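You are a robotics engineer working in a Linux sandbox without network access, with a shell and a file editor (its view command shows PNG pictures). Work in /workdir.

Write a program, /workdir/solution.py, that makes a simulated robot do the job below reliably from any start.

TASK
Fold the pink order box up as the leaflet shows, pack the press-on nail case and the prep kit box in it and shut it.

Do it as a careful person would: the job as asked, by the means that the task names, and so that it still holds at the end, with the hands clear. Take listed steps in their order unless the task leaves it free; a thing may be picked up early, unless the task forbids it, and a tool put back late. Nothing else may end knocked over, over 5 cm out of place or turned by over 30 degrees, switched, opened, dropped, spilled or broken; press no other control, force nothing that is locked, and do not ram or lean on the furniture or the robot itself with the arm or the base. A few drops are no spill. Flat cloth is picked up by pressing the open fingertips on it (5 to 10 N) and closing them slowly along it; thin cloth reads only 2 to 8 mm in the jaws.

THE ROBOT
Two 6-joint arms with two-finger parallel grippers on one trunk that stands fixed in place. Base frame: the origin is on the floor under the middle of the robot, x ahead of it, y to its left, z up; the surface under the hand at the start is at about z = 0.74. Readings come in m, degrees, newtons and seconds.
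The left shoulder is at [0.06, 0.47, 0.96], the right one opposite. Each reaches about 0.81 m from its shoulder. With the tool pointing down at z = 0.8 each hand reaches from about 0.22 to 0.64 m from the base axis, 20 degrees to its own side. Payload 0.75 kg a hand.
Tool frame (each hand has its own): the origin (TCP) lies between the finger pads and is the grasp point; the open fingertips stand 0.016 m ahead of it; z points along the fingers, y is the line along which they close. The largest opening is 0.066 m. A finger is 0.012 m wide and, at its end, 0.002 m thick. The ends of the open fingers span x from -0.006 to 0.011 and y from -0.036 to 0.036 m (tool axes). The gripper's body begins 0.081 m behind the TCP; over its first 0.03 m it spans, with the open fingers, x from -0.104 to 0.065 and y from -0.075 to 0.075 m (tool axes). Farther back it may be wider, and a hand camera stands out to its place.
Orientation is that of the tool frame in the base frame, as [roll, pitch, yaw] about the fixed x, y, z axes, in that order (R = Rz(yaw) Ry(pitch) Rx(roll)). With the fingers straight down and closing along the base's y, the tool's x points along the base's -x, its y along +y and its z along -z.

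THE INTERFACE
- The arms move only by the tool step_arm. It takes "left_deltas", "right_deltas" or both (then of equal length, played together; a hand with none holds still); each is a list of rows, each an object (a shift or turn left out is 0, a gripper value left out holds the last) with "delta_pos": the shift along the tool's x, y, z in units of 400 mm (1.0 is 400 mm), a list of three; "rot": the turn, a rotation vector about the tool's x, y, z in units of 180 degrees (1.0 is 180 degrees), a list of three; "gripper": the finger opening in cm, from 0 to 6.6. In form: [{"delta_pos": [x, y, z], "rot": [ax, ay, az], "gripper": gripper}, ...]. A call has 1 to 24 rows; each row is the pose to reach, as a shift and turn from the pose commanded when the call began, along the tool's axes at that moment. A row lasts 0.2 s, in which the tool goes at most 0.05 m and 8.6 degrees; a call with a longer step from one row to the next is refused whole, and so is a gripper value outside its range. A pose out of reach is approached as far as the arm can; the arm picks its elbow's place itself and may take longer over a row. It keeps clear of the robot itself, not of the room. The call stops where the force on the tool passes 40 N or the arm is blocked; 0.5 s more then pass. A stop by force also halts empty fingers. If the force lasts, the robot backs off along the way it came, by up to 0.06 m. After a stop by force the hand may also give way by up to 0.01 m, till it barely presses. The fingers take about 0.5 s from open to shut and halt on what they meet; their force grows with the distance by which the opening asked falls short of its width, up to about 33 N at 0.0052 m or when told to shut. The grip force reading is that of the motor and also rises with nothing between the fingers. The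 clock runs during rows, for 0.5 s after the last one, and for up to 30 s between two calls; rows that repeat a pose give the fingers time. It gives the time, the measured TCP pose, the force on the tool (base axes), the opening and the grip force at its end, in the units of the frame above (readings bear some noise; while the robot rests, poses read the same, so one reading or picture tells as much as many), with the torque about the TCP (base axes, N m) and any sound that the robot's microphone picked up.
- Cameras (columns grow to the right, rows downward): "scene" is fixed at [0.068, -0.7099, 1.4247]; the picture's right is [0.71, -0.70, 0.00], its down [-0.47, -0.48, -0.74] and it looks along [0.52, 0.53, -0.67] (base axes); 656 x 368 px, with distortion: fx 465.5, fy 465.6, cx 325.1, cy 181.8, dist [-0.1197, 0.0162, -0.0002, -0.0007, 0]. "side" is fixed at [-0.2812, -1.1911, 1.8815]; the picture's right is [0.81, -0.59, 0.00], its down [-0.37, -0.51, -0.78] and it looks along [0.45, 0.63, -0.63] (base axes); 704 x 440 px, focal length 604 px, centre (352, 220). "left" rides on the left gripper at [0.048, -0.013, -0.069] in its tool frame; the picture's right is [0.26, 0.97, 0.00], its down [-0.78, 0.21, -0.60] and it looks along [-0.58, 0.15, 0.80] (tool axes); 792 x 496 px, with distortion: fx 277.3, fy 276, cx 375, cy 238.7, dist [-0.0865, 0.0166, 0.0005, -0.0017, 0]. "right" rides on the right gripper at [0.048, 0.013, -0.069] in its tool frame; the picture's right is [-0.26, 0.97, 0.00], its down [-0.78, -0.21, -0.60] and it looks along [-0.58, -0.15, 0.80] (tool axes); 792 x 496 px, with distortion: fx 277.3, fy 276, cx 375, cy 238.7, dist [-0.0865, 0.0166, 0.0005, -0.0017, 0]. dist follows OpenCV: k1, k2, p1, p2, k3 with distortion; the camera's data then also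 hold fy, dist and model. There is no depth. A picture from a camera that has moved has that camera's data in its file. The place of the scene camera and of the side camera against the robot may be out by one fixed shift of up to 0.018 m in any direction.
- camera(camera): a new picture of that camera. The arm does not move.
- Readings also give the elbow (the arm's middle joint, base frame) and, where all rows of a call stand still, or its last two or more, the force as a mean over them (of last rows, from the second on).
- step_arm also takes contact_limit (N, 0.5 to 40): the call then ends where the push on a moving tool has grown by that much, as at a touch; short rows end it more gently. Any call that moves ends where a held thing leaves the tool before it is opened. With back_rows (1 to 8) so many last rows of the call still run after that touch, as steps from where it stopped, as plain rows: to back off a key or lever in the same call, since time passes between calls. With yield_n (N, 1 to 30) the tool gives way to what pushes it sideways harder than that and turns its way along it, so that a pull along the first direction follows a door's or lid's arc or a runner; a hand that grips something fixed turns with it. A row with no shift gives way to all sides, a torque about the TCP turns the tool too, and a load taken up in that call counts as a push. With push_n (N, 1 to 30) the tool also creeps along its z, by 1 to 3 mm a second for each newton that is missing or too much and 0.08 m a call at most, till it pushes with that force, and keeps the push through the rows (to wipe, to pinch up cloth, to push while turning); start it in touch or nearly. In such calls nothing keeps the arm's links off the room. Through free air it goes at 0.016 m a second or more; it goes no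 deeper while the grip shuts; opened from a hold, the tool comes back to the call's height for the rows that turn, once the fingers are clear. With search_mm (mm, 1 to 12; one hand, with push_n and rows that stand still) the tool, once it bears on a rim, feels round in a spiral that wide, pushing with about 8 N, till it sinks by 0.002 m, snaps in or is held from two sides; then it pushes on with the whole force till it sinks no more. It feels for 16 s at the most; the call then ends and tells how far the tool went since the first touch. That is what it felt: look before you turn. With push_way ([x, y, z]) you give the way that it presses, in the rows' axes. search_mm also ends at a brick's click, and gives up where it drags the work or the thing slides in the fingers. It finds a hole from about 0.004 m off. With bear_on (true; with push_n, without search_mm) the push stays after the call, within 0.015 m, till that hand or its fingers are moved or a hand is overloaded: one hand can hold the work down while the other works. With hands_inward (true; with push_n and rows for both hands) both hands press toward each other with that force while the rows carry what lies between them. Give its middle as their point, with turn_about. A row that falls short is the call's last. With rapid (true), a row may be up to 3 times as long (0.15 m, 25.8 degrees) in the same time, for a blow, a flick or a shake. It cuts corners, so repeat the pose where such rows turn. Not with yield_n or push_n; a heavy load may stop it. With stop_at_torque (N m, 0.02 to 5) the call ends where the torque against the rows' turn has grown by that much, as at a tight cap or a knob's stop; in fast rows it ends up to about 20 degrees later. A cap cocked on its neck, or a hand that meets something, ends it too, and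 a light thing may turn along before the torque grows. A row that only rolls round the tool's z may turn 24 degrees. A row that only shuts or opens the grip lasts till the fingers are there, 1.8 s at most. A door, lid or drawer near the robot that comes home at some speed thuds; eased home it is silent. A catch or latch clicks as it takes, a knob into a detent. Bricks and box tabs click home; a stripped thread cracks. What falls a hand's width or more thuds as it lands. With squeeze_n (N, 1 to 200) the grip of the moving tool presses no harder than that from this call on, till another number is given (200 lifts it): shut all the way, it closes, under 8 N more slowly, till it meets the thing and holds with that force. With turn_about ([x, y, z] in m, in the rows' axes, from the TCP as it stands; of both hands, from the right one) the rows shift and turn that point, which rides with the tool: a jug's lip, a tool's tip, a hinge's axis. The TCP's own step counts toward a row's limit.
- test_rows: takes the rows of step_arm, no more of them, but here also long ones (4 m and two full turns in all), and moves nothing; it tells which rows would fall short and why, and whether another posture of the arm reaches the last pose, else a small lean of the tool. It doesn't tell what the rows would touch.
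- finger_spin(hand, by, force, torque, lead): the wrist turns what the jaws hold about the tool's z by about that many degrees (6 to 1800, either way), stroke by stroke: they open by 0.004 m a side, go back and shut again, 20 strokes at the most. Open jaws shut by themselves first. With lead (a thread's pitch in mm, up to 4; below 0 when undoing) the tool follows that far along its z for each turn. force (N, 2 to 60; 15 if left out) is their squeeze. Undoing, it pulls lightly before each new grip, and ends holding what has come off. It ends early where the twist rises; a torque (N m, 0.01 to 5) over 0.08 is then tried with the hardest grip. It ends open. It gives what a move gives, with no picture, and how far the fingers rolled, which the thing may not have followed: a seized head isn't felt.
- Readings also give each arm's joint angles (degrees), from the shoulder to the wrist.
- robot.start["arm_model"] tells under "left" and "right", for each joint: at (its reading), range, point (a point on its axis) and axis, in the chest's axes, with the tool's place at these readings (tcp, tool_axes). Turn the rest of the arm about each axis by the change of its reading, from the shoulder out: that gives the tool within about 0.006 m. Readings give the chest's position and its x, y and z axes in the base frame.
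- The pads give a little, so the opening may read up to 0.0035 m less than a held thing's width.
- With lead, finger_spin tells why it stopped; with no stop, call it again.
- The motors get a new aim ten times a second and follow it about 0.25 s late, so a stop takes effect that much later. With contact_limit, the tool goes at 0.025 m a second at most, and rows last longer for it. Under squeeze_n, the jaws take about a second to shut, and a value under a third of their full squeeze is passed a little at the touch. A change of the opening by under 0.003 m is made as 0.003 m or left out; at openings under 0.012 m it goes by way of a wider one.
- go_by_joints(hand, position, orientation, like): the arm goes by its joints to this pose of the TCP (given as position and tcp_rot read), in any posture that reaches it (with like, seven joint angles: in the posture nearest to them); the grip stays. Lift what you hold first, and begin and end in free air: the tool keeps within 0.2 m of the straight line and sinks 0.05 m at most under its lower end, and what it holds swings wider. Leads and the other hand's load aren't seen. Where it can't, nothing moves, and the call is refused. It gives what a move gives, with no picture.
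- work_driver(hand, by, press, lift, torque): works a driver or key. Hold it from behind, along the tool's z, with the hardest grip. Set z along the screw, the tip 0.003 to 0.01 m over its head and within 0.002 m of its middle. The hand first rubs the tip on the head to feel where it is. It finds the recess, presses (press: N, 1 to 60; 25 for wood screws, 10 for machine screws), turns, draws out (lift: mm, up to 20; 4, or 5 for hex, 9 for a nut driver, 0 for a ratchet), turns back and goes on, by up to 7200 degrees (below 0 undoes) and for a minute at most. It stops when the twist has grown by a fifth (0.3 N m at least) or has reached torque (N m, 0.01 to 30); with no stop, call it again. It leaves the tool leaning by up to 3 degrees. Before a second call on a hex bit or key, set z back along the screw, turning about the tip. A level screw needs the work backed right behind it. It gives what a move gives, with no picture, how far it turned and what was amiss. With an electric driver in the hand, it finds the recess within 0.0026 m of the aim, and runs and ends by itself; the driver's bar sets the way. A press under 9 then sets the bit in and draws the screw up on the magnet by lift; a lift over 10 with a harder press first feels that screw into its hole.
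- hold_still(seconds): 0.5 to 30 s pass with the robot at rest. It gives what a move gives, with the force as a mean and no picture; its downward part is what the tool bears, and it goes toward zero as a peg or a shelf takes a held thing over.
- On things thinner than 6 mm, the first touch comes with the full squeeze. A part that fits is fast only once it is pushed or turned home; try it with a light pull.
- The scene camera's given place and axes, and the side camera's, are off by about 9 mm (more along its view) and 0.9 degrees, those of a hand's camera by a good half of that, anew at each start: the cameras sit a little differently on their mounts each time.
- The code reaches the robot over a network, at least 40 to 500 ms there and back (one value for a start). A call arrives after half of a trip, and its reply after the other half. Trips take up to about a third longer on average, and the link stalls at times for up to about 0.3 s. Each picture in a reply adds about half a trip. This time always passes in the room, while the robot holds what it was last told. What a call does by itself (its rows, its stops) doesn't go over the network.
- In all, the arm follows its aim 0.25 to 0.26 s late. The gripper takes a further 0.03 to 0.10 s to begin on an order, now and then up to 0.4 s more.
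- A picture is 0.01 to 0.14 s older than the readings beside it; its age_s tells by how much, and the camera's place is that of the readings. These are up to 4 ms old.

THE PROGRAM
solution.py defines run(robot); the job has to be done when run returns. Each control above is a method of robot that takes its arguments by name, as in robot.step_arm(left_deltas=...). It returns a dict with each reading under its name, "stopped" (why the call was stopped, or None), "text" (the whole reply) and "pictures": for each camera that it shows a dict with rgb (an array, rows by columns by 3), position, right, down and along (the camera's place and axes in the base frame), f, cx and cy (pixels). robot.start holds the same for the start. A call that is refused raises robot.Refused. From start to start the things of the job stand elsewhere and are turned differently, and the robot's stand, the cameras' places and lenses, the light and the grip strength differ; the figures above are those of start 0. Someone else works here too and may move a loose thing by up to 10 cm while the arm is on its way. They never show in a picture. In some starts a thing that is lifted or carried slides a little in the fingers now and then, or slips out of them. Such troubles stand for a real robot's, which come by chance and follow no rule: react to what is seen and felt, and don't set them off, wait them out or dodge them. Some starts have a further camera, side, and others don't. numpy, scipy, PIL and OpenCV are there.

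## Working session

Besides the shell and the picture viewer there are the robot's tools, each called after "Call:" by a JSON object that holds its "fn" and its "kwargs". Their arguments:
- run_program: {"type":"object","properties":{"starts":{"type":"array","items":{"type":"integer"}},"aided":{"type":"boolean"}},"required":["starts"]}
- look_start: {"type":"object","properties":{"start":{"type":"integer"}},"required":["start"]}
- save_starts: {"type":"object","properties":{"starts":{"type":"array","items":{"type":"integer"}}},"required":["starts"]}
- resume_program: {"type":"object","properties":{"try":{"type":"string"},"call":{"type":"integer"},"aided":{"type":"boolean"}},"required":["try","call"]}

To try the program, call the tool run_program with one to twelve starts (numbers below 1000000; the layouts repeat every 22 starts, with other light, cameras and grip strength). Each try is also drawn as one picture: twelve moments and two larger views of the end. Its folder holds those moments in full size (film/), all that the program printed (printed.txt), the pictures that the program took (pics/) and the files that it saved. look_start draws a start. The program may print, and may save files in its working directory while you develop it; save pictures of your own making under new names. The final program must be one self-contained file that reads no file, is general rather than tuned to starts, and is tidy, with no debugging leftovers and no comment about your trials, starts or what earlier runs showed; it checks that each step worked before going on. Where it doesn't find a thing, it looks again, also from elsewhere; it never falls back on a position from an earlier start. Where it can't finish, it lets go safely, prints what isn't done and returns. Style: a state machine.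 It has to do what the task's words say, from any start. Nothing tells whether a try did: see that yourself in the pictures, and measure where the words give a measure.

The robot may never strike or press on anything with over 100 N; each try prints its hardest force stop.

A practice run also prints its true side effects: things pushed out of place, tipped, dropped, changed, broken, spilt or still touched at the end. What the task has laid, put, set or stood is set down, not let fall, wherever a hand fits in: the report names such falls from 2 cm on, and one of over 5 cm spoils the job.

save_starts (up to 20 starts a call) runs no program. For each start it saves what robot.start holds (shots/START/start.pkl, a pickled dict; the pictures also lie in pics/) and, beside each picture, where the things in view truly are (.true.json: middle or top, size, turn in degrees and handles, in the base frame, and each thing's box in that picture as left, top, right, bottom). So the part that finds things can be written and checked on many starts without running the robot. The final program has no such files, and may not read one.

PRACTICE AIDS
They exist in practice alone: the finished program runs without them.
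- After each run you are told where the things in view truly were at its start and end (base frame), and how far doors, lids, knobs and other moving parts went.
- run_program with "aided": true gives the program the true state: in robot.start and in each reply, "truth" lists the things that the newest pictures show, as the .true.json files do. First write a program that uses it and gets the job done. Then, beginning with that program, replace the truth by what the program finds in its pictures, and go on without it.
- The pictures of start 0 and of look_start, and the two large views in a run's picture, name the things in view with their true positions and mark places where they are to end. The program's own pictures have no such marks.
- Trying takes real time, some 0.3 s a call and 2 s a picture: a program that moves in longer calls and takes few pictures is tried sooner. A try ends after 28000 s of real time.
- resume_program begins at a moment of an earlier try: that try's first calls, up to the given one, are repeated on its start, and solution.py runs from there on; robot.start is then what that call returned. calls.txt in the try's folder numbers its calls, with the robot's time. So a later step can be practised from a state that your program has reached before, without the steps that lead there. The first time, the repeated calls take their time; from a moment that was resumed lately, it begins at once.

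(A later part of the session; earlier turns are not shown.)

```bash
cd /workdir; cat > dev/lib.py <<'E'
import numpy as np, pickle, time
from scipy.spatial.transform import Rotation as Rot
def rpy(a): return Rot.from_euler('xyz',a,degrees=True).as_matrix()
def rv(v): return Rot.from_rotvec(v).as_matrix()
def logR(R): return Rot.from_matrix(R).as_rotvec()
def unit(v): v=np.array(v,float); return v/np.linalg.norm(v)
def T(R=None,p=None):
    M=np.eye(4)
    if R is not None: M[:3,:3]=R
    if p is not None: M[:3,3]=p
    return M
def inv(M): return T(M[:3,:3].T,-M[:3,:3].T@M[:3,3])
def toolR(z,x):
    z=unit(z); x=np.array(x,float); x=unit(x-z*(x@z)); return np.column_stack([x,np.cross(z,x),z])
def Rz(d): return rv([0,0,np.radians(d)])
def Ry(d): return rv([0,np.radians(d),0])
def Rx(d): return rv([np.radians(d),0,0])
DOWN=toolR([0,0,-1],[-1,0,0])
IDX=[0,1,3,4,5,6]
def skew(a): return np.array([[0,-a[2],a[1]],[a[2],0,-a[0]],[-a[1],a[0],0]])
class Kin:
    def __init__(s,start,side):
        m=start['arm_model'][side]
        C=T(np.array(start['chest axes']).T,start['chest position'])
        s.at=np.radians(np.array(m['at'])[IDX]); s.rng=np.radians(np.array(m['range'])[IDX])
        s.pt=[C[:3,:3]@m['point'][i]+C[:3,3] for i in IDX]
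        s.ax=[unit(C[:3,:3]@m['axis'][i]) for i in IDX]
        s.K=[skew(a) for a in s.ax]; s.K2=[k@k for k in s.K]
        s.M=C@T(Rot.from_matrix(np.array(m['tool_axes']).T).as_matrix(),m['tcp'])
    def fk(s,q,jac=False):
        R=np.eye(3);p=np.zeros(3);A=[];P=[]
        for i in range(6):
            A.append(R@s.ax[i]);P.append(R@s.pt[i]+p)
            d=q[i]-s.at[i]; r=np.eye(3)+np.sin(d)*s.K[i]+(1-np.cos(d))*s.K2[i]
            p=p+R@(s.pt[i]-r@s.pt[i]); R=R@r
        M=T(R,p)@s.M
        if not jac: return M
        A=np.array(A);P=np.array(P)
        return M,np.vstack([np.cross(A,M[:3,3]-P).T,A.T]),A,P
    def ik(s,G,q):
        q=np.array(q,float)
        for _ in range(60):
            M,J,_,_=s.fk(q,True)
            e=np.r_[G[:3,3]-M[:3,3],logR(G[:3,:3]@M[:3,:3].T)]
            if np.abs(e).max()<1e-6: break
            d=J.T@np.linalg.solve(J@J.T+1e-5*np.eye(6),e)
            q+=d*min(1,0.3/np.abs(d).max())
        return q,np.abs(e).max()
def interp(A,B,f):
    return T(A[:3,:3]@rv(logR(A[:3,:3].T@B[:3,:3])*f),A[:3,3]+(B[:3,3]-A[:3,3])*f)
def dist(A,B): return np.linalg.norm(A[:3,3]-B[:3,3]),np.degrees(np.linalg.norm(logR(A[:3,:3].T@B[:3,:3])))
class Rig:
    def __init__(s,robot):
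        s.r=robot; s.last=robot.start; s.log=[]
        s.cmd={h:s.pose(h) for h in('left','right')}
        s.kin={h:Kin(robot.start,h) for h in('left','right')} if 'arm_model' in robot.start else None
        s.log.append(('start',{k:v for k,v in robot.start.items()},None))
    def pose(s,h): return T(rpy(s.last[h+'_tcp_rot']),s.last[h+'_position'])
    def q(s,h): return np.radians(np.array(s.last[h+'_joint angles'])[IDX])
    def rows(s,paths,grip={},**kw):
        n=max(len(p) for p in paths.values())
        for a in range(0,n,24):
            args={}
            for h,p in paths.items():
                p=(list(p)+[p[-1]]*n)[:n][a:a+24]; I=inv(s.cmd[h]); R=[]
                for G in p:
                    D=I@G; row={'delta_pos':(D[:3,3]/0.4).tolist(),'rot':(logR(D[:3,:3])/np.pi).tolist()}
                    if h in grip: row['gripper']=grip[h]*100
                    R.append(row)
                args[h+'_deltas']=R; s.cmd[h]=p[-1].copy()
            s.last=s.r.step_arm(**args,**kw)
            s.log.append(('move',s.last,{h:c.copy() for h,c in s.cmd.items()}))
            if s.last['stopped']: print('STOP',s.last['stopped']); return False
        return True
    def line(s,A,B,dp=0.03,dr=7):
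        d,r=dist(A,B); n=max(1,int(np.ceil(max(d/dp,r/dr))))
        return [interp(A,B,(i+1)/n) for i in range(n)]
    def go(s,left=None,right=None,dp=0.03,dr=7,grip={},hold=0,**kw):
        P={}
        for h,G in(('left',left),('right',right)):
            if G is None: continue
            if not isinstance(G,list): G=[G]
            A=s.cmd[h];P[h]=[]
            for B in G: P[h]+=s.line(A,B,dp,dr);A=B
            P[h]+=[A]*hold
        return s.rows(P,grip,**kw)
    def pic(s,c):
        r=s.r.camera(camera=c); s.log.append(('pic',r,dict(cam=c,last=s.last))); return r
    def save(s): pickle.dump(s.log,open('log.pkl','wb'))
E
cat > solution.py <<'E'
import sys; sys.path.insert(0,'/workdir/dev')
from lib import *
def run(robot):
    g=Rig(robot); rng=np.random.default_rng(0)
    c=np.array(robot.start['truth'][0]['centre'])
    park={'left':T(DOWN,[0.33,0.25,1.0]),'right':T(DOWN,[0.33,-0.45,1.0])}
    try:
        for h,o,sg in(('right','left',-1),('left','right',1)):
            g.go(**{o:park[o]})
            for i in range(18):
                tilt=rng.uniform(0,45) if i>3 else 0; az=np.radians(sg*90+rng.uniform(-60,60))
                R=rv(np.cross([0,0,1],[np.cos(az),np.sin(az),0])*np.radians(tilt))@Rz(rng.uniform(-60,60) if i else 0)@DOWN
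                p=c+[rng.uniform(-0.04,0.08),rng.uniform(-0.04,0.04),rng.uniform(0.05,0.16)]-R[:,2]*[0.05,0.05,0]
                g.go(**{h:T(R,p)},hold=2); g.pic(h)
            g.go(**{h:park[h]})
        # look at each other
        g.go(left=T(toolR([0,-1,-0.75],[0,0,-1]),[0.35,0.02,1.0]),right=T(DOWN,[0.35,-0.10,0.95]),hold=2); g.pic('left')
        for a in (45,90,):
            g.go(right=T(Rz(a)@DOWN,[0.35,-0.10,0.95]),hold=2); g.pic('left')
        g.go(right=T(Rz(90)@DOWN,[0.35,-0.10,0.95]),hold=4,grip={'right':0}); g.pic('left'); g.pic('right')
        g.go(right=T(DOWN,[0.35,-0.10,0.95]),hold=2); g.pic('left')
    finally: g.save()
E
```

```text
(no output)
```

Call:
{"fn": "run_program", "kwargs": {"starts": [8], "aided": true}}

```text
start 8: the program ran to its end; ended at 112 s after 87 calls; force stops 0; side effects: none; picture: runs/004_start8/film.png
truly, at the start (base frame, m): pink order box middle [0.37, -0.149, 0.741], turned -89.0 degrees; press-on nail case middle [0.287, 0.14, 0.754], turned -87.0 degrees; pink order box inside top [0.372, -0.149, 0.743], turned -89.0 degrees; prep kit box middle [0.361, 0.14, 0.754], turned -95.0 degrees; order board middle [0.325, 0.14, 0.743], turned -90.0 degrees; pink order box left front ear middle [0.275, -0.037, 0.741], turned to -0.0 degrees (shut 90.0, open 0.0); pink order box front wall middle [0.275, -0.152, 0.741], turned to -0.0 degrees (shut 90.0, open 0.0); pink order box wall top middle [0.243, -0.152, 0.741], turned to -0.0 degrees (shut 90.0, open 0.0); pink order box left side middle [0.367, -0.034, 0.741], turned to -0.0 degrees (shut 90.0, open 0.0); pink order box inner wall middle [0.212, -0.153, 0.741], turned to -0.0 degrees (shut 90.0, open 0.0); pink order box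 right front ear middle [0.28, -0.267, 0.741], turned to -0.0 degrees (shut 90.0, open 0.0); pink order box right side middle [0.373, -0.265, 0.741], turned to -0.0 degrees (shut 90.0, open 0.0); pink order box back wall middle [0.465, -0.147, 0.741], turned to -0.0 degrees (shut 90.0, open 0.0); pink order box left back ear middle [0.46, -0.032, 0.741], turned to 0.0 degrees (shut 90.0, open 0.0); pink order box right back ear middle [0.465, -0.262, 0.741], turned to 0.0 degrees (shut 90.0, open 0.0); pink order box lid middle [0.555, -0.145, 0.741], turned to -0.0 degrees (shut 90.0, open 0.0)
truly, at the end (base frame, m): pink order box middle [0.37, -0.149, 0.741], turned -89.0 degrees; press-on nail case middle [0.287, 0.14, 0.754], turned -87.0 degrees; pink order box inside top [0.372, -0.149, 0.743], turned -89.0 degrees; prep kit box middle [0.361, 0.14, 0.754], turned -95.0 degrees; pink order box left side middle [0.367, -0.034, 0.741], turned to -0.0 degrees (shut 90.0, open 0.0); pink order box front wall middle [0.275, -0.152, 0.741], turned to -0.0 degrees (shut 90.0, open 0.0); pink order box back wall middle [0.465, -0.147, 0.741], turned to -0.0 degrees (shut 90.0, open 0.0); pink order box left front ear middle [0.275, -0.037, 0.741], turned to -0.0 degrees (shut 90.0, open 0.0); pink order box wall top middle [0.243, -0.152, 0.741], turned to -0.0 degrees (shut 90.0, open 0.0); order board middle [0.325, 0.14, 0.743], turned -90.0 degrees; pink order box left back ear middle [0.46, -0.032, 0.741], turned to 0.0 degrees (shut 90.0, open 0.0); pink order box right side middle [0.373, -0.265, 0.741], turned to -0.0 degrees (shut 90.0, open 0.0); pink order box inner wall middle [0.212, -0.153, 0.741], turned to -0.0 degrees (shut 90.0, open 0.0); pink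 order box right front ear middle [0.28, -0.267, 0.741], turned to -0.0 degrees (shut 90.0, open 0.0); pink order box right back ear middle [0.465, -0.262, 0.741], turned to 0.0 degrees (shut 90.0, open 0.0); pink order box lid middle [0.555, -0.145, 0.741], turned to -0.0 degrees (shut 90.0, open 0.0)
truly, parts that move: pink order box left front ear turns from 90 (shut) to 0 (open) degrees: -0 at the start, -0 to -0 on the way, -0 at the end; pink order box front wall turns from 90 (shut) to 0 (open) degrees: -0 at the start, -0 to -0 on the way, -0 at the end; pink order box wall top turns from 90 (shut) to 0 (open) degrees: -0 at the start, -0 to -0 on the way, -0 at the end; pink order box left side turns from 90 (shut) to 0 (open) degrees: -0 at the start, -0 to -0 on the way, -0 at the end; pink order box inner wall turns from 90 (shut) to 0 (open) degrees: -0 at the start, -0 to -0 on the way, -0 at the end; pink order box right front ear turns from 90 (shut) to 0 (open) degrees: -0 at the start, -0 to -0 on the way, -0 at the end; pink order box right side turns from 90 (shut) to 0 (open) degrees: -0 at the start, -0 to -0 on the way, -0 at the end; pink order box back wall turns from 90 (shut) to 0 (open) degrees: -0 at the start, -0 to -0 on the way, -0 at the end
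```

```bash
cd /workdir; cat > dev/mont.py <<'E'
import sys,glob
from PIL import Image,ImageDraw
def mont(files,cols,scale,out='/workdir/v.png',crop=None,rot=0):
    ims=[Image.open(f).convert('RGB') for f in files]
    if crop: ims=[i.crop(crop) for i in ims]
    if rot: ims=[i.rotate(rot) for i in ims]
    w=int(max(i.size[0] for i in ims)*scale);h=int(max(i.size[1] for i in ims)*scale)
    W=Image.new('RGB',(w*cols,h*((len(ims)+cols-1)//cols)))
    for k,(i,f) in enumerate(zip(ims,files)):
        i=i.resize((int(i.size[0]*scale),int(i.size[1]*scale)),Image.LANCZOS); ImageDraw.Draw(i).text((3,3),f.split('/')[-1],fill=(255,255,0))
        W.paste(i,((k%cols)*w,(k//cols)*h))
    W.save(out)
if __name__=='__main__': mont(sys.argv[3:],int(sys.argv[1]),float(sys.argv[2]))
E
ls runs/004_start8/pics/*.png | tail -8 | tr '\n' ' '; python3 dev/mont.py 2 0.9 $(ls runs/004_start8/pics/*.png | tail -6)
```

```text
runs/004_start8/pics/088_left.png runs/004_start8/pics/090_left.png runs/004_start8/pics/094_left.png runs/004_start8/pics/097_left.png runs/004_start8/pics/099_left.png runs/004_start8/pics/101_left.png runs/004_start8/pics/102_right.png runs/004_start8/pics/105_left.png 
```

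View /workdir/v.png

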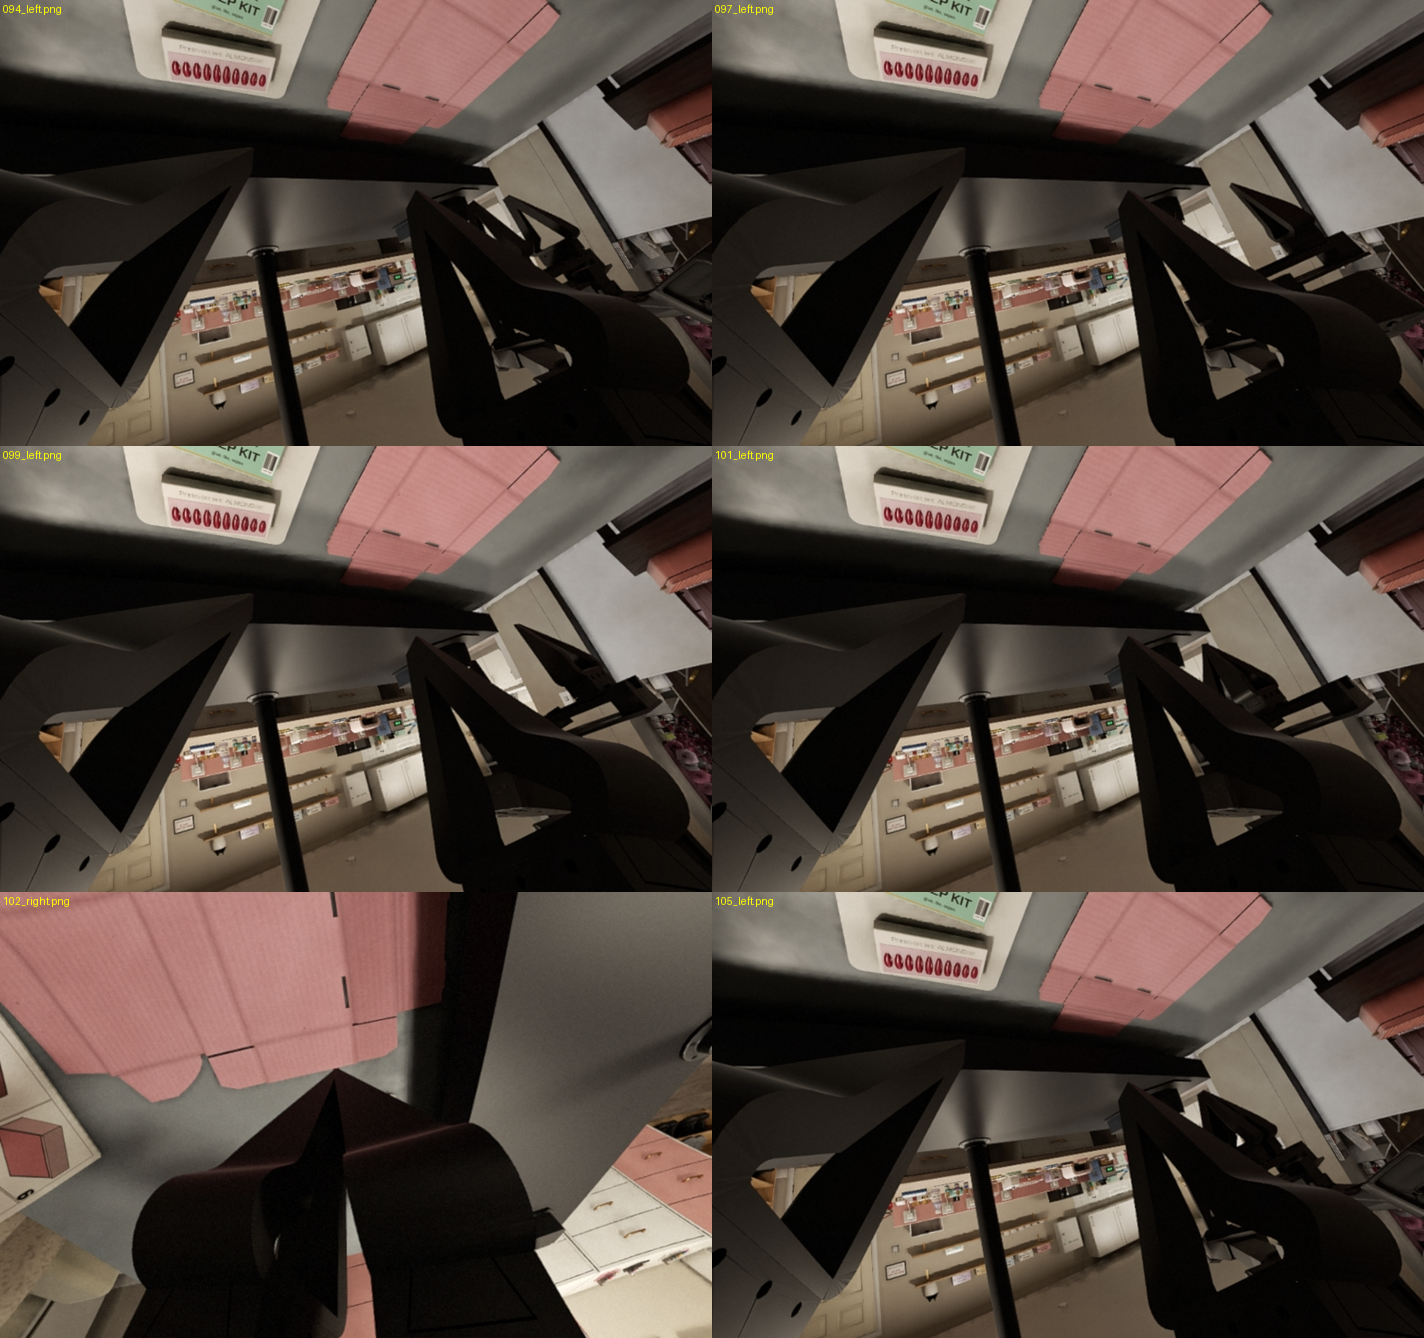

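```bash
cd /workdir; cat > dev/an1.py <<'E'
import sys; sys.path.insert(0,'/workdir/dev')
from lib import *
np.set_printoptions(precision=1,suppress=True,linewidth=200)
L=pickle.load(open(sys.argv[1]+'/log.pkl','rb'))
st=L[0][1]; K={h:Kin(st,h) for h in('left','right')}
for h in('right','left'):
    prev=np.radians(np.array(st[h+'_joint angles'])[IDX])
    for k,r,c in L[1:]:
        if k!='move': continue
        q=np.radians(np.array(r[h+'_joint angles'])[IDX])
        if np.abs(q-prev).max()<0.02: continue
        qc,e=K[h].ik(c[h],q); M=K[h].fk(q)
        print(h[0],'sg',''.join('+' if d>0 else '-' for d in q-prev),'lag',np.degrees(qc-q),'q',np.degrees(q).round(),'fkerr',1000*(M[:3,3]-r[h+'_position']),'dp',1000*(c[h][:3,3]-r[h+'_position']),'F',r[h+'_contact_force'])
        prev=q
E
python3 dev/an1.py runs/004_start8 | awk 'NR<=12 || (NR>=26 && NR<=34)'; python3 dev/mont.py 4 0.5 $(ls runs/004_start8/pics/0*_right.png | sed -n 2,13p)
```

```text
r sg -+++-- lag [-0.1  0.8  0.4 -0.2 -0.2 -0.1] q [ 43.  28. 104.   0.  48.  43.] fkerr [ 0.  -0.3 -0.4] dp [-2.3 -3.9 -7.6] F [0.1, 1.4, 3.5]
r sg ++--+- lag [ 0.2  0.6 -0.5 -0.2  0.3  0.2] q [44. 32. 84.  0. 64. -5.] fkerr [ 0.2  0.  -0.2] dp [-0.   1.4 -2.4] F [-7.5, -7.1, -0.1]
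r sg +-+--+ lag [ 0.1 -0.2  0.5  0.2 -0.1 -0.2] q [52. 32. 97. -0. 51. 15.] fkerr [0.3 0.2 0.2] dp [-2.  -0.8  0.2] F [3.9, 3.8, -0.1]
r sg -+-+++ lag [-0.4  0.5 -0.5 -0.   0.4  0.1] q [41. 37. 81.  0. 62. 80.] fkerr [-0.5  0.4 -0.4] dp [ 1.9 -1.8 -2.5] F [-8.0, -6.7, 0.3]
r sg +-+--+ lag [ 0.1 -1.6  0.6 -0.1 -0.4 -0.1] q [ 45.  22. 105.  -6.  37.  95.] fkerr [0.2 0.  0.3] dp [-0.1  1.1 10.8] F [7.4, 7.3, -1.8]
r sg -+-++- lag [ 0.1  0.4 -0.3 -0.4  0.   0. ] q [ 35.  37.  73.  16.  77. -27.] fkerr [ 0.1 -0.5 -0.3] dp [ 0.9 -0.9 -2.8] F [-9.8, -6.8, -0.9]
r sg +-+--+ lag [ 0.2 -1.6  0.6 -0.4 -0.3  0.7] q [ 42.  19. 112.   3.  33.  13.] fkerr [ 0.1  0.1 -0.3] dp [-0.3  0.9  9.1] F [7.0, 6.4, -2.2]
r sg -+-+++ lag [-0.2  0.4 -0.3  0.1 -0.2  0.1] q [24. 41. 76. 35. 86. 31.] fkerr [-0.1  0.1 -0.4] dp [ 2.1 -0.7 -2.6] F [-9.3, -4.0, 1.7]
r sg +-+--- lag [ 0.1 -1.6  0.6 -0.  -0.3 -0.1] q [ 43.  26. 110.  16.  33. -16.] fkerr [-0.1  0.2 -0.1] dp [0.6 1.2 9.7] F [7.6, 5.9, -3.5]
r sg -+-+++ lag [-0.2  0.5 -0.5 -0.2  0.2  0.4] q [19. 39. 84. 38. 72. 33.] fkerr [-0.2 -0.4 -0.3] dp [ 1.7 -2.2 -2.4] F [-9.3, -2.7, 1.3]
r sg +-+--- lag [ 0.2 -1.6  0.7 -0.3 -0.4 -0.1] q [ 41.  21. 109.   7.  47.   1.] fkerr [-0.3  0.1 -0.2] dp [-0.3  0.5  8.6] F [6.4, 5.5, -2.4]
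r sg ++---+ lag [ 0.2  0.8 -0.5  0.  -0.   0.1] q [ 48.  25. 104.  -2.  41.  40.] fkerr [-0.4 -0.2 -0.4] dp [-0.3  2.2 -3.9] F [-3.6, -4.6, 2.0]
l sg --+--- lag [ -0.2   8.6   0.   -0.2  -8.2 -47.8] q [60. 65. 15.  0. 99. 53.] fkerr [ 0.3 -0.1  0.2] dp [ 59.3 -95.4 -85.1] F [0.5, -0.6, 1.9]
l sg -+--+- lag [ -0.1   1.1   0.   -0.2  -0.9 -49.9] q [ 60.  66.  14.   0. 100.  53.] fkerr [-0.1 -0.1 -0.2] dp [  62.5 -104.1   10.5] F [-2.4, 2.7, 1.0]
l sg +-+--+ lag [ 6.2  5.1  0.   0.1 -4.8 47.6] q [ 60.  66.  14.  -0. 100.  59.] fkerr [-0.  -0.   0.5] dp [ -19.6 -116.9  -42.7] F [0.6, 1.5, 2.0]
l sg --++-- lag [ 17.3  -7.8  24.1   4.8 -50.1  31.2] q [ 39.  53.  56.  46.  73. -45.] fkerr [-0.4 -0.2 -0. ] dp [-63.3 -85.5 -41.2] F [-10.4, 8.4, 1.2]
l sg ++--++ lag [ 10.6   2.5   0.  -14.1   0.9  64.8] q [48. 66. 16. 18. 92.  4.] fkerr [-0.5 -0.4  0.1] dp [-26.3 -88.5 -27. ] F [-3.1, 3.1, 1.3]
l sg -+-+++ lag [  7.9  12.6 -17.4 -10.3   1.6  88.4] q [48. 67. 14. 19. 92.  7.] fkerr [-0.4 -0.3 -0.2] dp [-16.8 -69.4 -45.3] F [-4.0, 3.2, 0.3]
l sg --++-- lag [ 20.7  20.4 -39.5 -26.8  -7.2 111.4] q [42. 39. 69. 34. 75. -8.] fkerr [-0.2 -0.3  0.6] dp [ -29.8 -176.    -7. ] F [9.3, -8.7, -0.3]
l sg ++---- lag [  1.4  21.4 -30.9  -9.1  23.1  80.2] q [ 59.  45.  56.   9.  63. -32.] fkerr [ 0.4  0.4 -0. ] dp [  84.5 -122.9  -51.6] F [-5.8, 10.0, 0.9]
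l sg -+-++- lag [  6.6  14.4 -20.4 -11.3  17.   89.4] q [ 52.  54.  44.  12.  67. -58.] fkerr [-0.3  0.1  0. ] dp [ -3.6 -65.  -48. ] F [-10.0, 12.1, -0.6]
```

View /workdir/v.png

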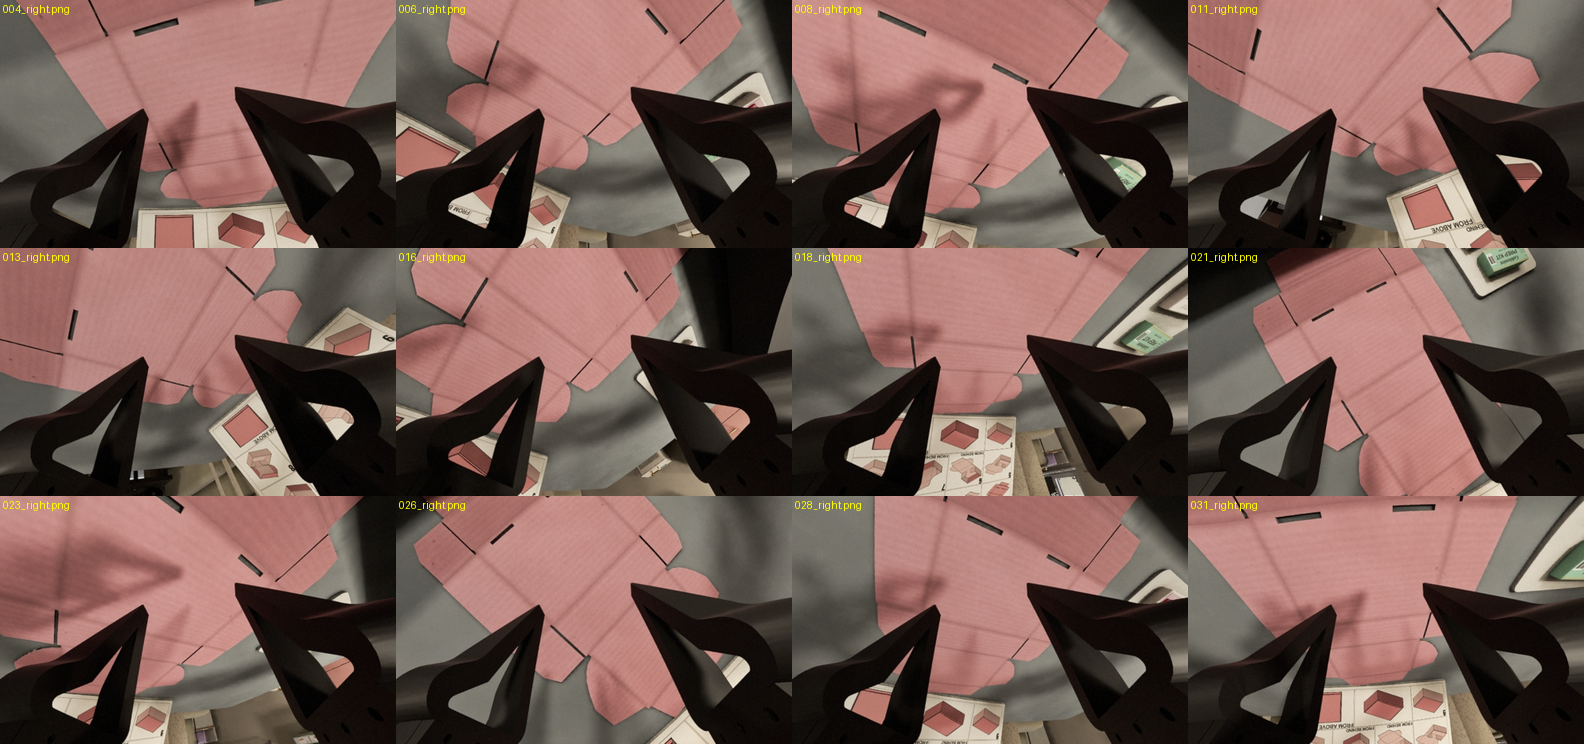

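```bash
cd /workdir; cat > dev/an2.py <<'E'
import sys; sys.path.insert(0,'/workdir/dev')
from lib import *
np.set_printoptions(precision=2,suppress=True,linewidth=200)
L=pickle.load(open(sys.argv[1]+'/log.pkl','rb'))
st=L[0][1]; K={h:Kin(st,h) for h in('left','right')}
h='right';X=[];Y=[]
for k,r,c in L[1:]:
    if k!='move': continue
    q=np.radians(np.array(r[h+'_joint angles'])[IDX])
    q,_=K[h].ik(T(rpy(r[h+'_tcp_rot']),r[h+'_position']),q)
    qc,e=K[h].ik(c[h],q); M,J,_,_=K[h].fk(q,True)
    X.append(qc-q);Y.append(J.T@np.r_[r[h+'_contact_force'],r[h+'_ft_torque']])
X=np.array(X)[:20];Y=np.array(Y)[:20]
for j in range(6):
    a=np.polyfit(X[:,j],Y[:,j],1); print(j,a,np.std(Y[:,j]-np.polyval(a,X[:,j])),Y[:,j].min(),Y[:,j].max(),np.degrees(X[:,j]).min(),np.degrees(X[:,j]).max())
print(np.c_[np.degrees(X),Y][:12])
E
python3 dev/an2.py runs/004_start8
cat > dev/cam.py <<'E'
import numpy as np,cv2
from lib import *
class Cam:
    def __init__(s,p):
        s.rgb=p['rgb']; s.K=np.array([[p['f'],0,p['cx']],[0,p.get('fy',p['f']),p['cy']],[0,0,1.]]); s.d=np.array(p.get('dist',np.zeros(5)),float)
        s.M=T(Rot.from_matrix(np.column_stack([p['right'],p['down'],p['along']])).as_matrix(),p['position'])
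    def proj(s,P,M=None):
        M=s.M if M is None else M
        X=(np.atleast_2d(P)-M[:3,3])@M[:3,:3]; z=np.maximum(X[:,2],1e-4); x=X[:,0]/z;y=X[:,1]/z; r2=x*x+y*y
        k1,k2,p1,p2,k3=s.d; g=1+k1*r2+k2*r2*r2+k3*r2**3
        return np.c_[s.K[0,0]*(x*g+2*p1*x*y+p2*(r2+2*x*x))+s.K[0,2],s.K[1,1]*(y*g+p1*(r2+2*y*y)+2*p2*x*y)+s.K[1,2]]
    def rays(s,px):
        n=cv2.undistortPointsIter(np.array(px,float).reshape(-1,1,2),s.K,s.d,None,None,(3,50,1e-9)).reshape(-1,2); return np.c_[n,np.ones(len(n))]
    def ortho(s,B,ur,vr,res,z=0.0,M=None):
        u=np.arange(ur[0],ur[1],res);v=np.arange(vr[1],vr[0],-res)
        U,V=np.meshgrid(u,v); P=np.c_[U.ravel(),V.ravel(),np.full(U.size,z)]@B[:3,:3].T+B[:3,3]
        px=s.proj(P,M).astype(np.float32)
        return cv2.remap(s.rgb,px[:,0].reshape(U.shape),px[:,1].reshape(U.shape),cv2.INTER_CUBIC)
E
cat > dev/o1.py <<'E'
import sys; sys.path.insert(0,'/workdir/dev')
from cam import *
from PIL import Image
tp=np.load('dev/true_poses.npy')
out=[]
for i in (0,):
    s=pickle.load(open(f'shots/{i}/start.pkl','rb')); c=Cam(s['pictures']['right'])
    B=T(Rz(np.degrees(tp[i,2])),[tp[i,0],tp[i,1],0.7425])
    im=c.ortho(B,(-0.22,0.33),(-0.18,0.18),0.0004)
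    out.append(im)
Image.fromarray(np.vstack(out)).save('v.png')
E
python3 dev/o1.py
```

```text
0 [-7.99  0.17] 0.638827519170382 -0.9342265288474552 1.663961999598547 -0.30270685763938204 4.236769591488525
1 [-1.06  0.23] 0.9022651619059631 -1.6631430078769445 2.532204396780639 -15.49454897216585 5.948833367974493
2 [-6.65  0.28] 2.4720483034000043 -3.1073674283415906 3.5526107434815404 -0.6404601965585826 19.039912131997124
3 [-0.03 -0.09] 0.2657499318560765 -0.5669217505679732 0.3454074464304772 -134.8715049320423 0.9555171338830195
4 [-0.38  0.12] 1.4565226162905227 -2.148634483077401 2.118696828633035 -14.795996546575005 9.193332969779535
5 [0.   0.01] 0.032153511046503186 -0.04061232487722234 0.09252357787294156 -2.7426719599914215 137.0493266558402
[[-0.01 -0.03  0.04  0.14 -0.02  0.    0.05 -0.06  0.38  0.02  0.32 -0.02]
 [-0.09  0.82  0.42 -0.23 -0.25  0.07  0.39 -1.46 -1.04  0.11 -0.04  0.01]
 [ 0.17  0.61 -0.59 -0.15  0.36  0.21  0.09  0.95  3.23 -0.01  1.86  0.01]
 [ 0.08 -0.26  0.44  0.16 -0.11 -0.12 -0.31 -0.62 -1.84 -0.13 -0.85 -0.02]
 [-0.3   0.59 -0.56  0.01  0.47  0.11  0.12  1.01  3.22  0.09  1.85  0.  ]
 [ 0.11 -1.69  0.68 -0.09 -0.56 -0.1   0.07 -0.14 -3.11 -0.06 -1.69 -0.  ]
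 [ 0.05  0.41 -0.24 -0.49  0.05  0.04  0.6   1.33  3.55 -0.19  2.12  0.06]
 [ 0.22 -1.54  0.58 -0.41 -0.33  0.73  0.01 -0.   -2.85  0.09 -1.48  0.03]
 [-0.19  0.45 -0.31  0.01 -0.15  0.14  1.14  0.06  2.38 -0.44  1.74  0.01]
 [ 0.08 -1.62  0.61  0.02 -0.3  -0.1  -0.59  0.13 -2.85 -0.01 -1.52 -0.04]
 [-0.25  0.5  -0.47 -0.3   0.25  0.44  1.3   0.48  2.66 -0.49  1.66 -0.01]
 [ 0.21 -1.66  0.75 -0.3  -0.45  0.   -0.23 -0.02 -2.59  0.14 -1.53  0.09]]
```

View /workdir/v.png

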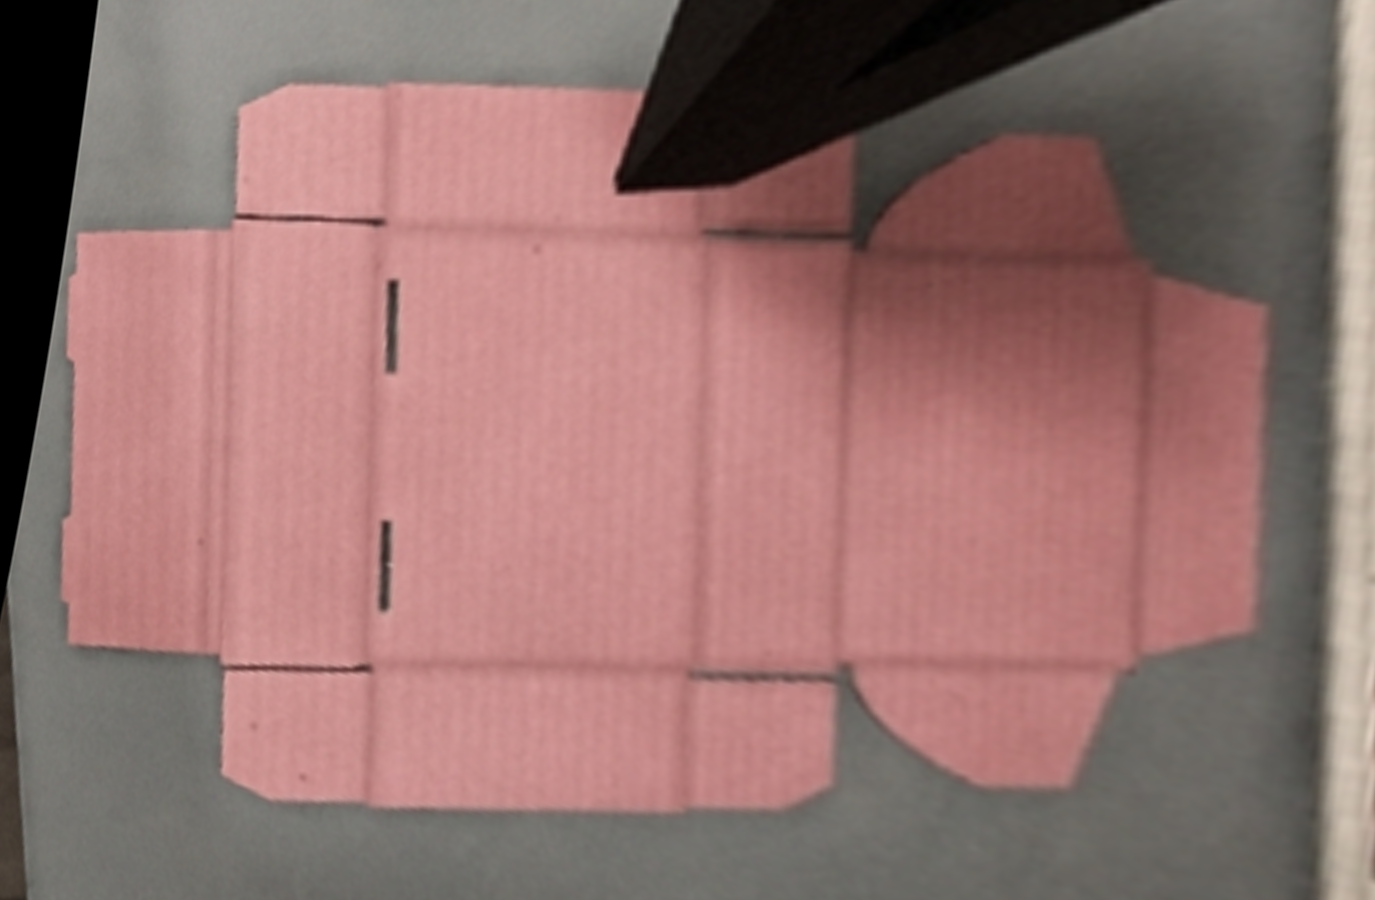

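```bash
cd /workdir; cat > dev/blank.py <<'E'
from cam import *
from scipy.ndimage import map_coordinates as mc, gaussian_filter as gf
TH=0.0025
# half outline (v>0), mm, from the front end to the lid flap
HALF=np.array([(-187,0),(-187,32),(-190,33),(-190,64),(-187,65),(-187,84),(-124,84),(-124,89),(-122,90.5),(-122,134),(-103,143),(-63.3,143),(-63.3,144),(63.3,144),(63.3,143),(103,143),(122,134),(122,90),(124,86),(127,84),(137,101),(157,117),(183,129),(217,129),(233,83),(247,82),(247,76),(294,65),(294,0)],float)
def model(half=HALF,step=0.006):
    P=[];N=[];K=[];ID=[]
    for sg in(1,-1):
        h=half*[1,sg]/1000
        for i in range(len(h)-1):
            a,b=h[i],h[i+1];L=np.linalg.norm(b-a)
            if L<0.012: continue
            t=(b-a)/L;n=np.array([-t[1],t[0]])*sg
            for f in np.linspace(0.003/L,1-0.003/L,int(L/step)+1):
                P.append(np.r_[a+(b-a)*f,0]);N.append(np.r_[n,0]);K.append(0);ID.append(i)
    cre=[((-66.7,-80),(-66.7,80)),((66.7,-80),(66.7,80)),((123.7,-76),(123.7,76)),((246.9,-70),(246.9,70))]
    for sg in(1,-1): cre+=[((-58,86.5*sg),(58,86.5*sg)),((-63.3,95*sg),(-63.3,138*sg)),((63.3,95*sg),(63.3,138*sg)),((135,82*sg),(228,82*sg))]
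    for j,(a,b) in enumerate(cre):
        a=np.array(a)/1000;b=np.array(b)/1000;L=np.linalg.norm(b-a);t=(b-a)/L
        for f in np.linspace(0,1,int(L/step)+1): P.append(np.r_[a+(b-a)*f,TH]);N.append([t[1],-t[0],0]);K.append(1);ID.append(100+j)
    return np.array(P),np.array(N),np.array(K),np.array(ID)
def fit(c,M,mod=None,ranges=(30,30,20,12,8,5,4,4),verbose=False):
    """M: camera pose in the blank's frame"""
    P0,N,K,ID=mod or model()
    f=c.rgb.astype(float); D=gf(f[...,0]-f[...,1],0.6); Lm=gf(f.mean(2),0.6); H,W=D.shape
    pink=(D/(3*Lm+20))
    for rg in ranges:
        P=P0.copy(); away=((M[:3,3]-P)*N).sum(1)<0; P[(K==0)&away,2]=TH
        X=(P-M[:3,3])@M[:3,:3]; ok=(X[:,2]>0.02)&(np.hypot(X[:,0],X[:,1])<1.9*X[:,2])
        px=c.proj(P,M); t=c.proj(P+np.cross([0,0,1],N)*1e-3,M)-px; n=np.c_[t[:,1],-t[:,0]]; n/=np.linalg.norm(n,axis=1)[:,None]+1e-12
        dn=c.proj(P+N*1e-3,M)-px; sc=(dn*n).sum(1); n*=np.sign(sc)[:,None]; sc=np.abs(sc)
        ok&=(px[:,0]>4)&(px[:,0]<W-5)&(px[:,1]>4)&(px[:,1]<H-5)
        s=np.arange(-rg-4,rg+4.01,0.5); S=px[:,None]+n[:,None]*s[None,:,None]
        g=lambda I:mc(I,[S[...,1],S[...,0]],order=1,mode='nearest')
        d=g(D);l=g(Lm);pk=g(pink)
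        e0=(d[:,6:-10]-d[:,10:-6])*(pk[:,2:-14]>0.07)*(pk[:,16:]<0.05)*(l[:,16:]>32)
        e1=((l[:,2:-14]+l[:,14:-2])/2-l[:,8:-8])*(pk[:,0:-16]>0.07)*(pk[:,16:]>0.07)*(pk[:,8:-8]>0.09)*3
        e=np.where(K[:,None]==0,e0,e1); j=np.clip(e.argmax(1),1,e.shape[1]-2); I=np.arange(len(j))
        a,b,cc=e[I,j-1],e[I,j],e[I,j+1]; off=s[8:-8][j]+0.25*np.clip((a-cc)/(a-2*b+cc-1e-9),-1,1)
        good=ok&(b>9)&((K==0)|(rg<=12))
        if good.sum()<15: return M,None
        tgt=px+n*off[:,None]
        for it in range(4):
            p0=c.proj(P[good],M); r=((tgt[good]-p0)*n[good]).sum(1)
            J=np.stack([((c.proj(P[good],M@T(rv(dx[3:]),dx[:3]))-p0)*n[good]).sum(1)/1e-5 for dx in np.eye(6)*1e-5],1)
            w=1/(1+(r/max(rg/5,0.7))**2)
            dx=np.linalg.solve(J.T@(J*w[:,None])+np.diag([1e4]*3+[1e3]*3)*(rg/10)**2,J.T@(w*r)); M=M@T(rv(dx[3:]),dx[:3])
    return M,dict(n=int(good.sum()),nok=int(ok.sum()),rms=float(np.median(np.abs(r))),res=r/sc[good],ID=ID[good],P=P[good],px=tgt[good],all=px[ok],sc=sc[good],away=away[good])
E
cat > dev/o2.py <<'E'
import sys; sys.path.insert(0,'/workdir/dev')
from blank import *
from PIL import Image
np.set_printoptions(precision=1,suppress=True,linewidth=200)
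tp=np.load('dev/true_poses.npy')
ims=[];res={}
for i in range(22):
    s=pickle.load(open(f'shots/{i}/start.pkl','rb')); c=Cam(s['pictures']['right'])
    B=T(Rz(np.degrees(tp[i,2])),[tp[i,0],tp[i,1],0.74])
    M,inf=fit(c,inv(B)@c.M)
    W=B@M
    print(i,inf['n'],inf['nok'],round(inf['rms'],2),'dpos',1000*(W[:3,3]-c.M[:3,3]),'drot',np.degrees(logR(W[:3,:3]@c.M[:3,:3].T)))
    if inf['rms']<0.6:
        for k,r in zip(inf['ID'],inf['res']): res.setdefault(k,[]).append(r)
        im=c.ortho(np.eye(4),(-0.22,0.33),(-0.18,0.18),0.0004,TH,M).astype(float); m=(im.mean(2)>45); ims.append((im,m))
print({int(k):round(float(np.median(v)),1) for k,v in sorted(res.items())})
A=np.array([np.where(m[...,None],im,np.nan) for im,m in ims],np.float32)
im=np.nan_to_num(np.nanmedian(A,0)).astype(np.uint8)
for sg in(1,-1):
    for u,v in HALF: cv2.circle(im,(int(round((u+220)/.4)),int(round((180-v*sg)/.4))),2,(0,255,0),-1)
Image.fromarray(im).save('v.png')
E
python3 dev/o2.py 2>&1 | grep -v -i warn
```

```text
  im=np.nan_to_num(np.nanmedian(A,0)).astype(np.uint8)
0 459 482 0.41 dpos [ 0.8  1.2 -1.6] drot [-0.9 -0.6  1.4]
1 247 285 0.5 dpos [  5.1 -10.8  -6.5] drot [-2.9 -1.8  4.2]
2 102 339 0.28 dpos [ 18.3 -11.5   5.5] drot [0.5 1.  2.8]
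3 271 316 0.44 dpos [ 5.5 -5.2  1.4] drot [-0.7 -1.5 -2. ]
4 384 419 0.35 dpos [ 3.7 -7.1 -0.2] drot [ 0.4  0.4 -0.8]
5 318 359 0.39 dpos [-0.2 -7.8  2.5] drot [ 0.6 -0.8 -1. ]
6 336 402 0.38 dpos [ 7.1 -6.6  7.2] drot [ 1.8  2.4 -0.9]
7 273 326 0.45 dpos [ 0.4 -4.6  0.6] drot [ 2.4  0.5 -1.5]
8 406 440 0.34 dpos [ 3.2 -8.1  3.3] drot [0.2 1.2 3.1]
9 273 306 0.43 dpos [  8.1 -15.5   0.7] drot [ 2.7  3.1 -0.9]
10 331 370 0.38 dpos [-6.3 -8.7  6. ] drot [5.6 0.2 3.5]
11 100 402 0.38 dpos [  5.6 -10.1   3.4] drot [-1.4 -1.2  4.7]
12 132 355 0.42 dpos [ -1.7   3.3 -14.3] drot [-1.1 -3.5  0.3]
13 168 275 0.71 dpos [8.5 2.5 0.7] drot [-0.8  1.3  1.1]
14 331 347 0.4 dpos [ 3.4 -2.7 -5.1] drot [ 0.7 -2.4 -1.3]
15 195 209 0.58 dpos [ 3.   8.  13.5] drot [-0.8  0.8  3.7]
16 334 383 0.38 dpos [-2.9 -5.6  7.2] drot [4.6 2.  0.2]
17 312 399 0.37 dpos [ 7.8 -4.9 -6.7] drot [ 1.9 -0.7  2.7]
18 383 417 0.31 dpos [ 2.2 -5.5  5.2] drot [ 0.5 -0.6  1.3]
19 294 348 0.39 dpos [ 8.2 -3.1  1.5] drot [1.  0.3 4. ]
20 295 345 0.35 dpos [ 0.9 -2.7 -3.6] drot [ 5.4 -0.3 -1.5]
21 248 340 0.48 dpos [ 7.1  0.9 -1.4] drot [-0.7 -0.1 -1.1]
{0: -0.8, 2: -0.8, 4: -0.8, 5: -0.1, 8: 0.7, 9: -0.7, 10: -0.4, 12: 0.1, 14: -1.0, 15: -0.9, 16: 1.5, 19: -1.4, 20: -0.0, 21: 1.0, 22: 1.9, 23: 4.6, 24: 1.0, 26: 0.8, 27: 0.2, 100: 0.2, 101: -0.1, 102: -0.2, 103: -1.2, 104: -0.4, 105: -0.2, 106: -0.6, 107: 0.2, 108: 0.2, 109: 0.0, 110: -0.4, 111: -0.3}
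```

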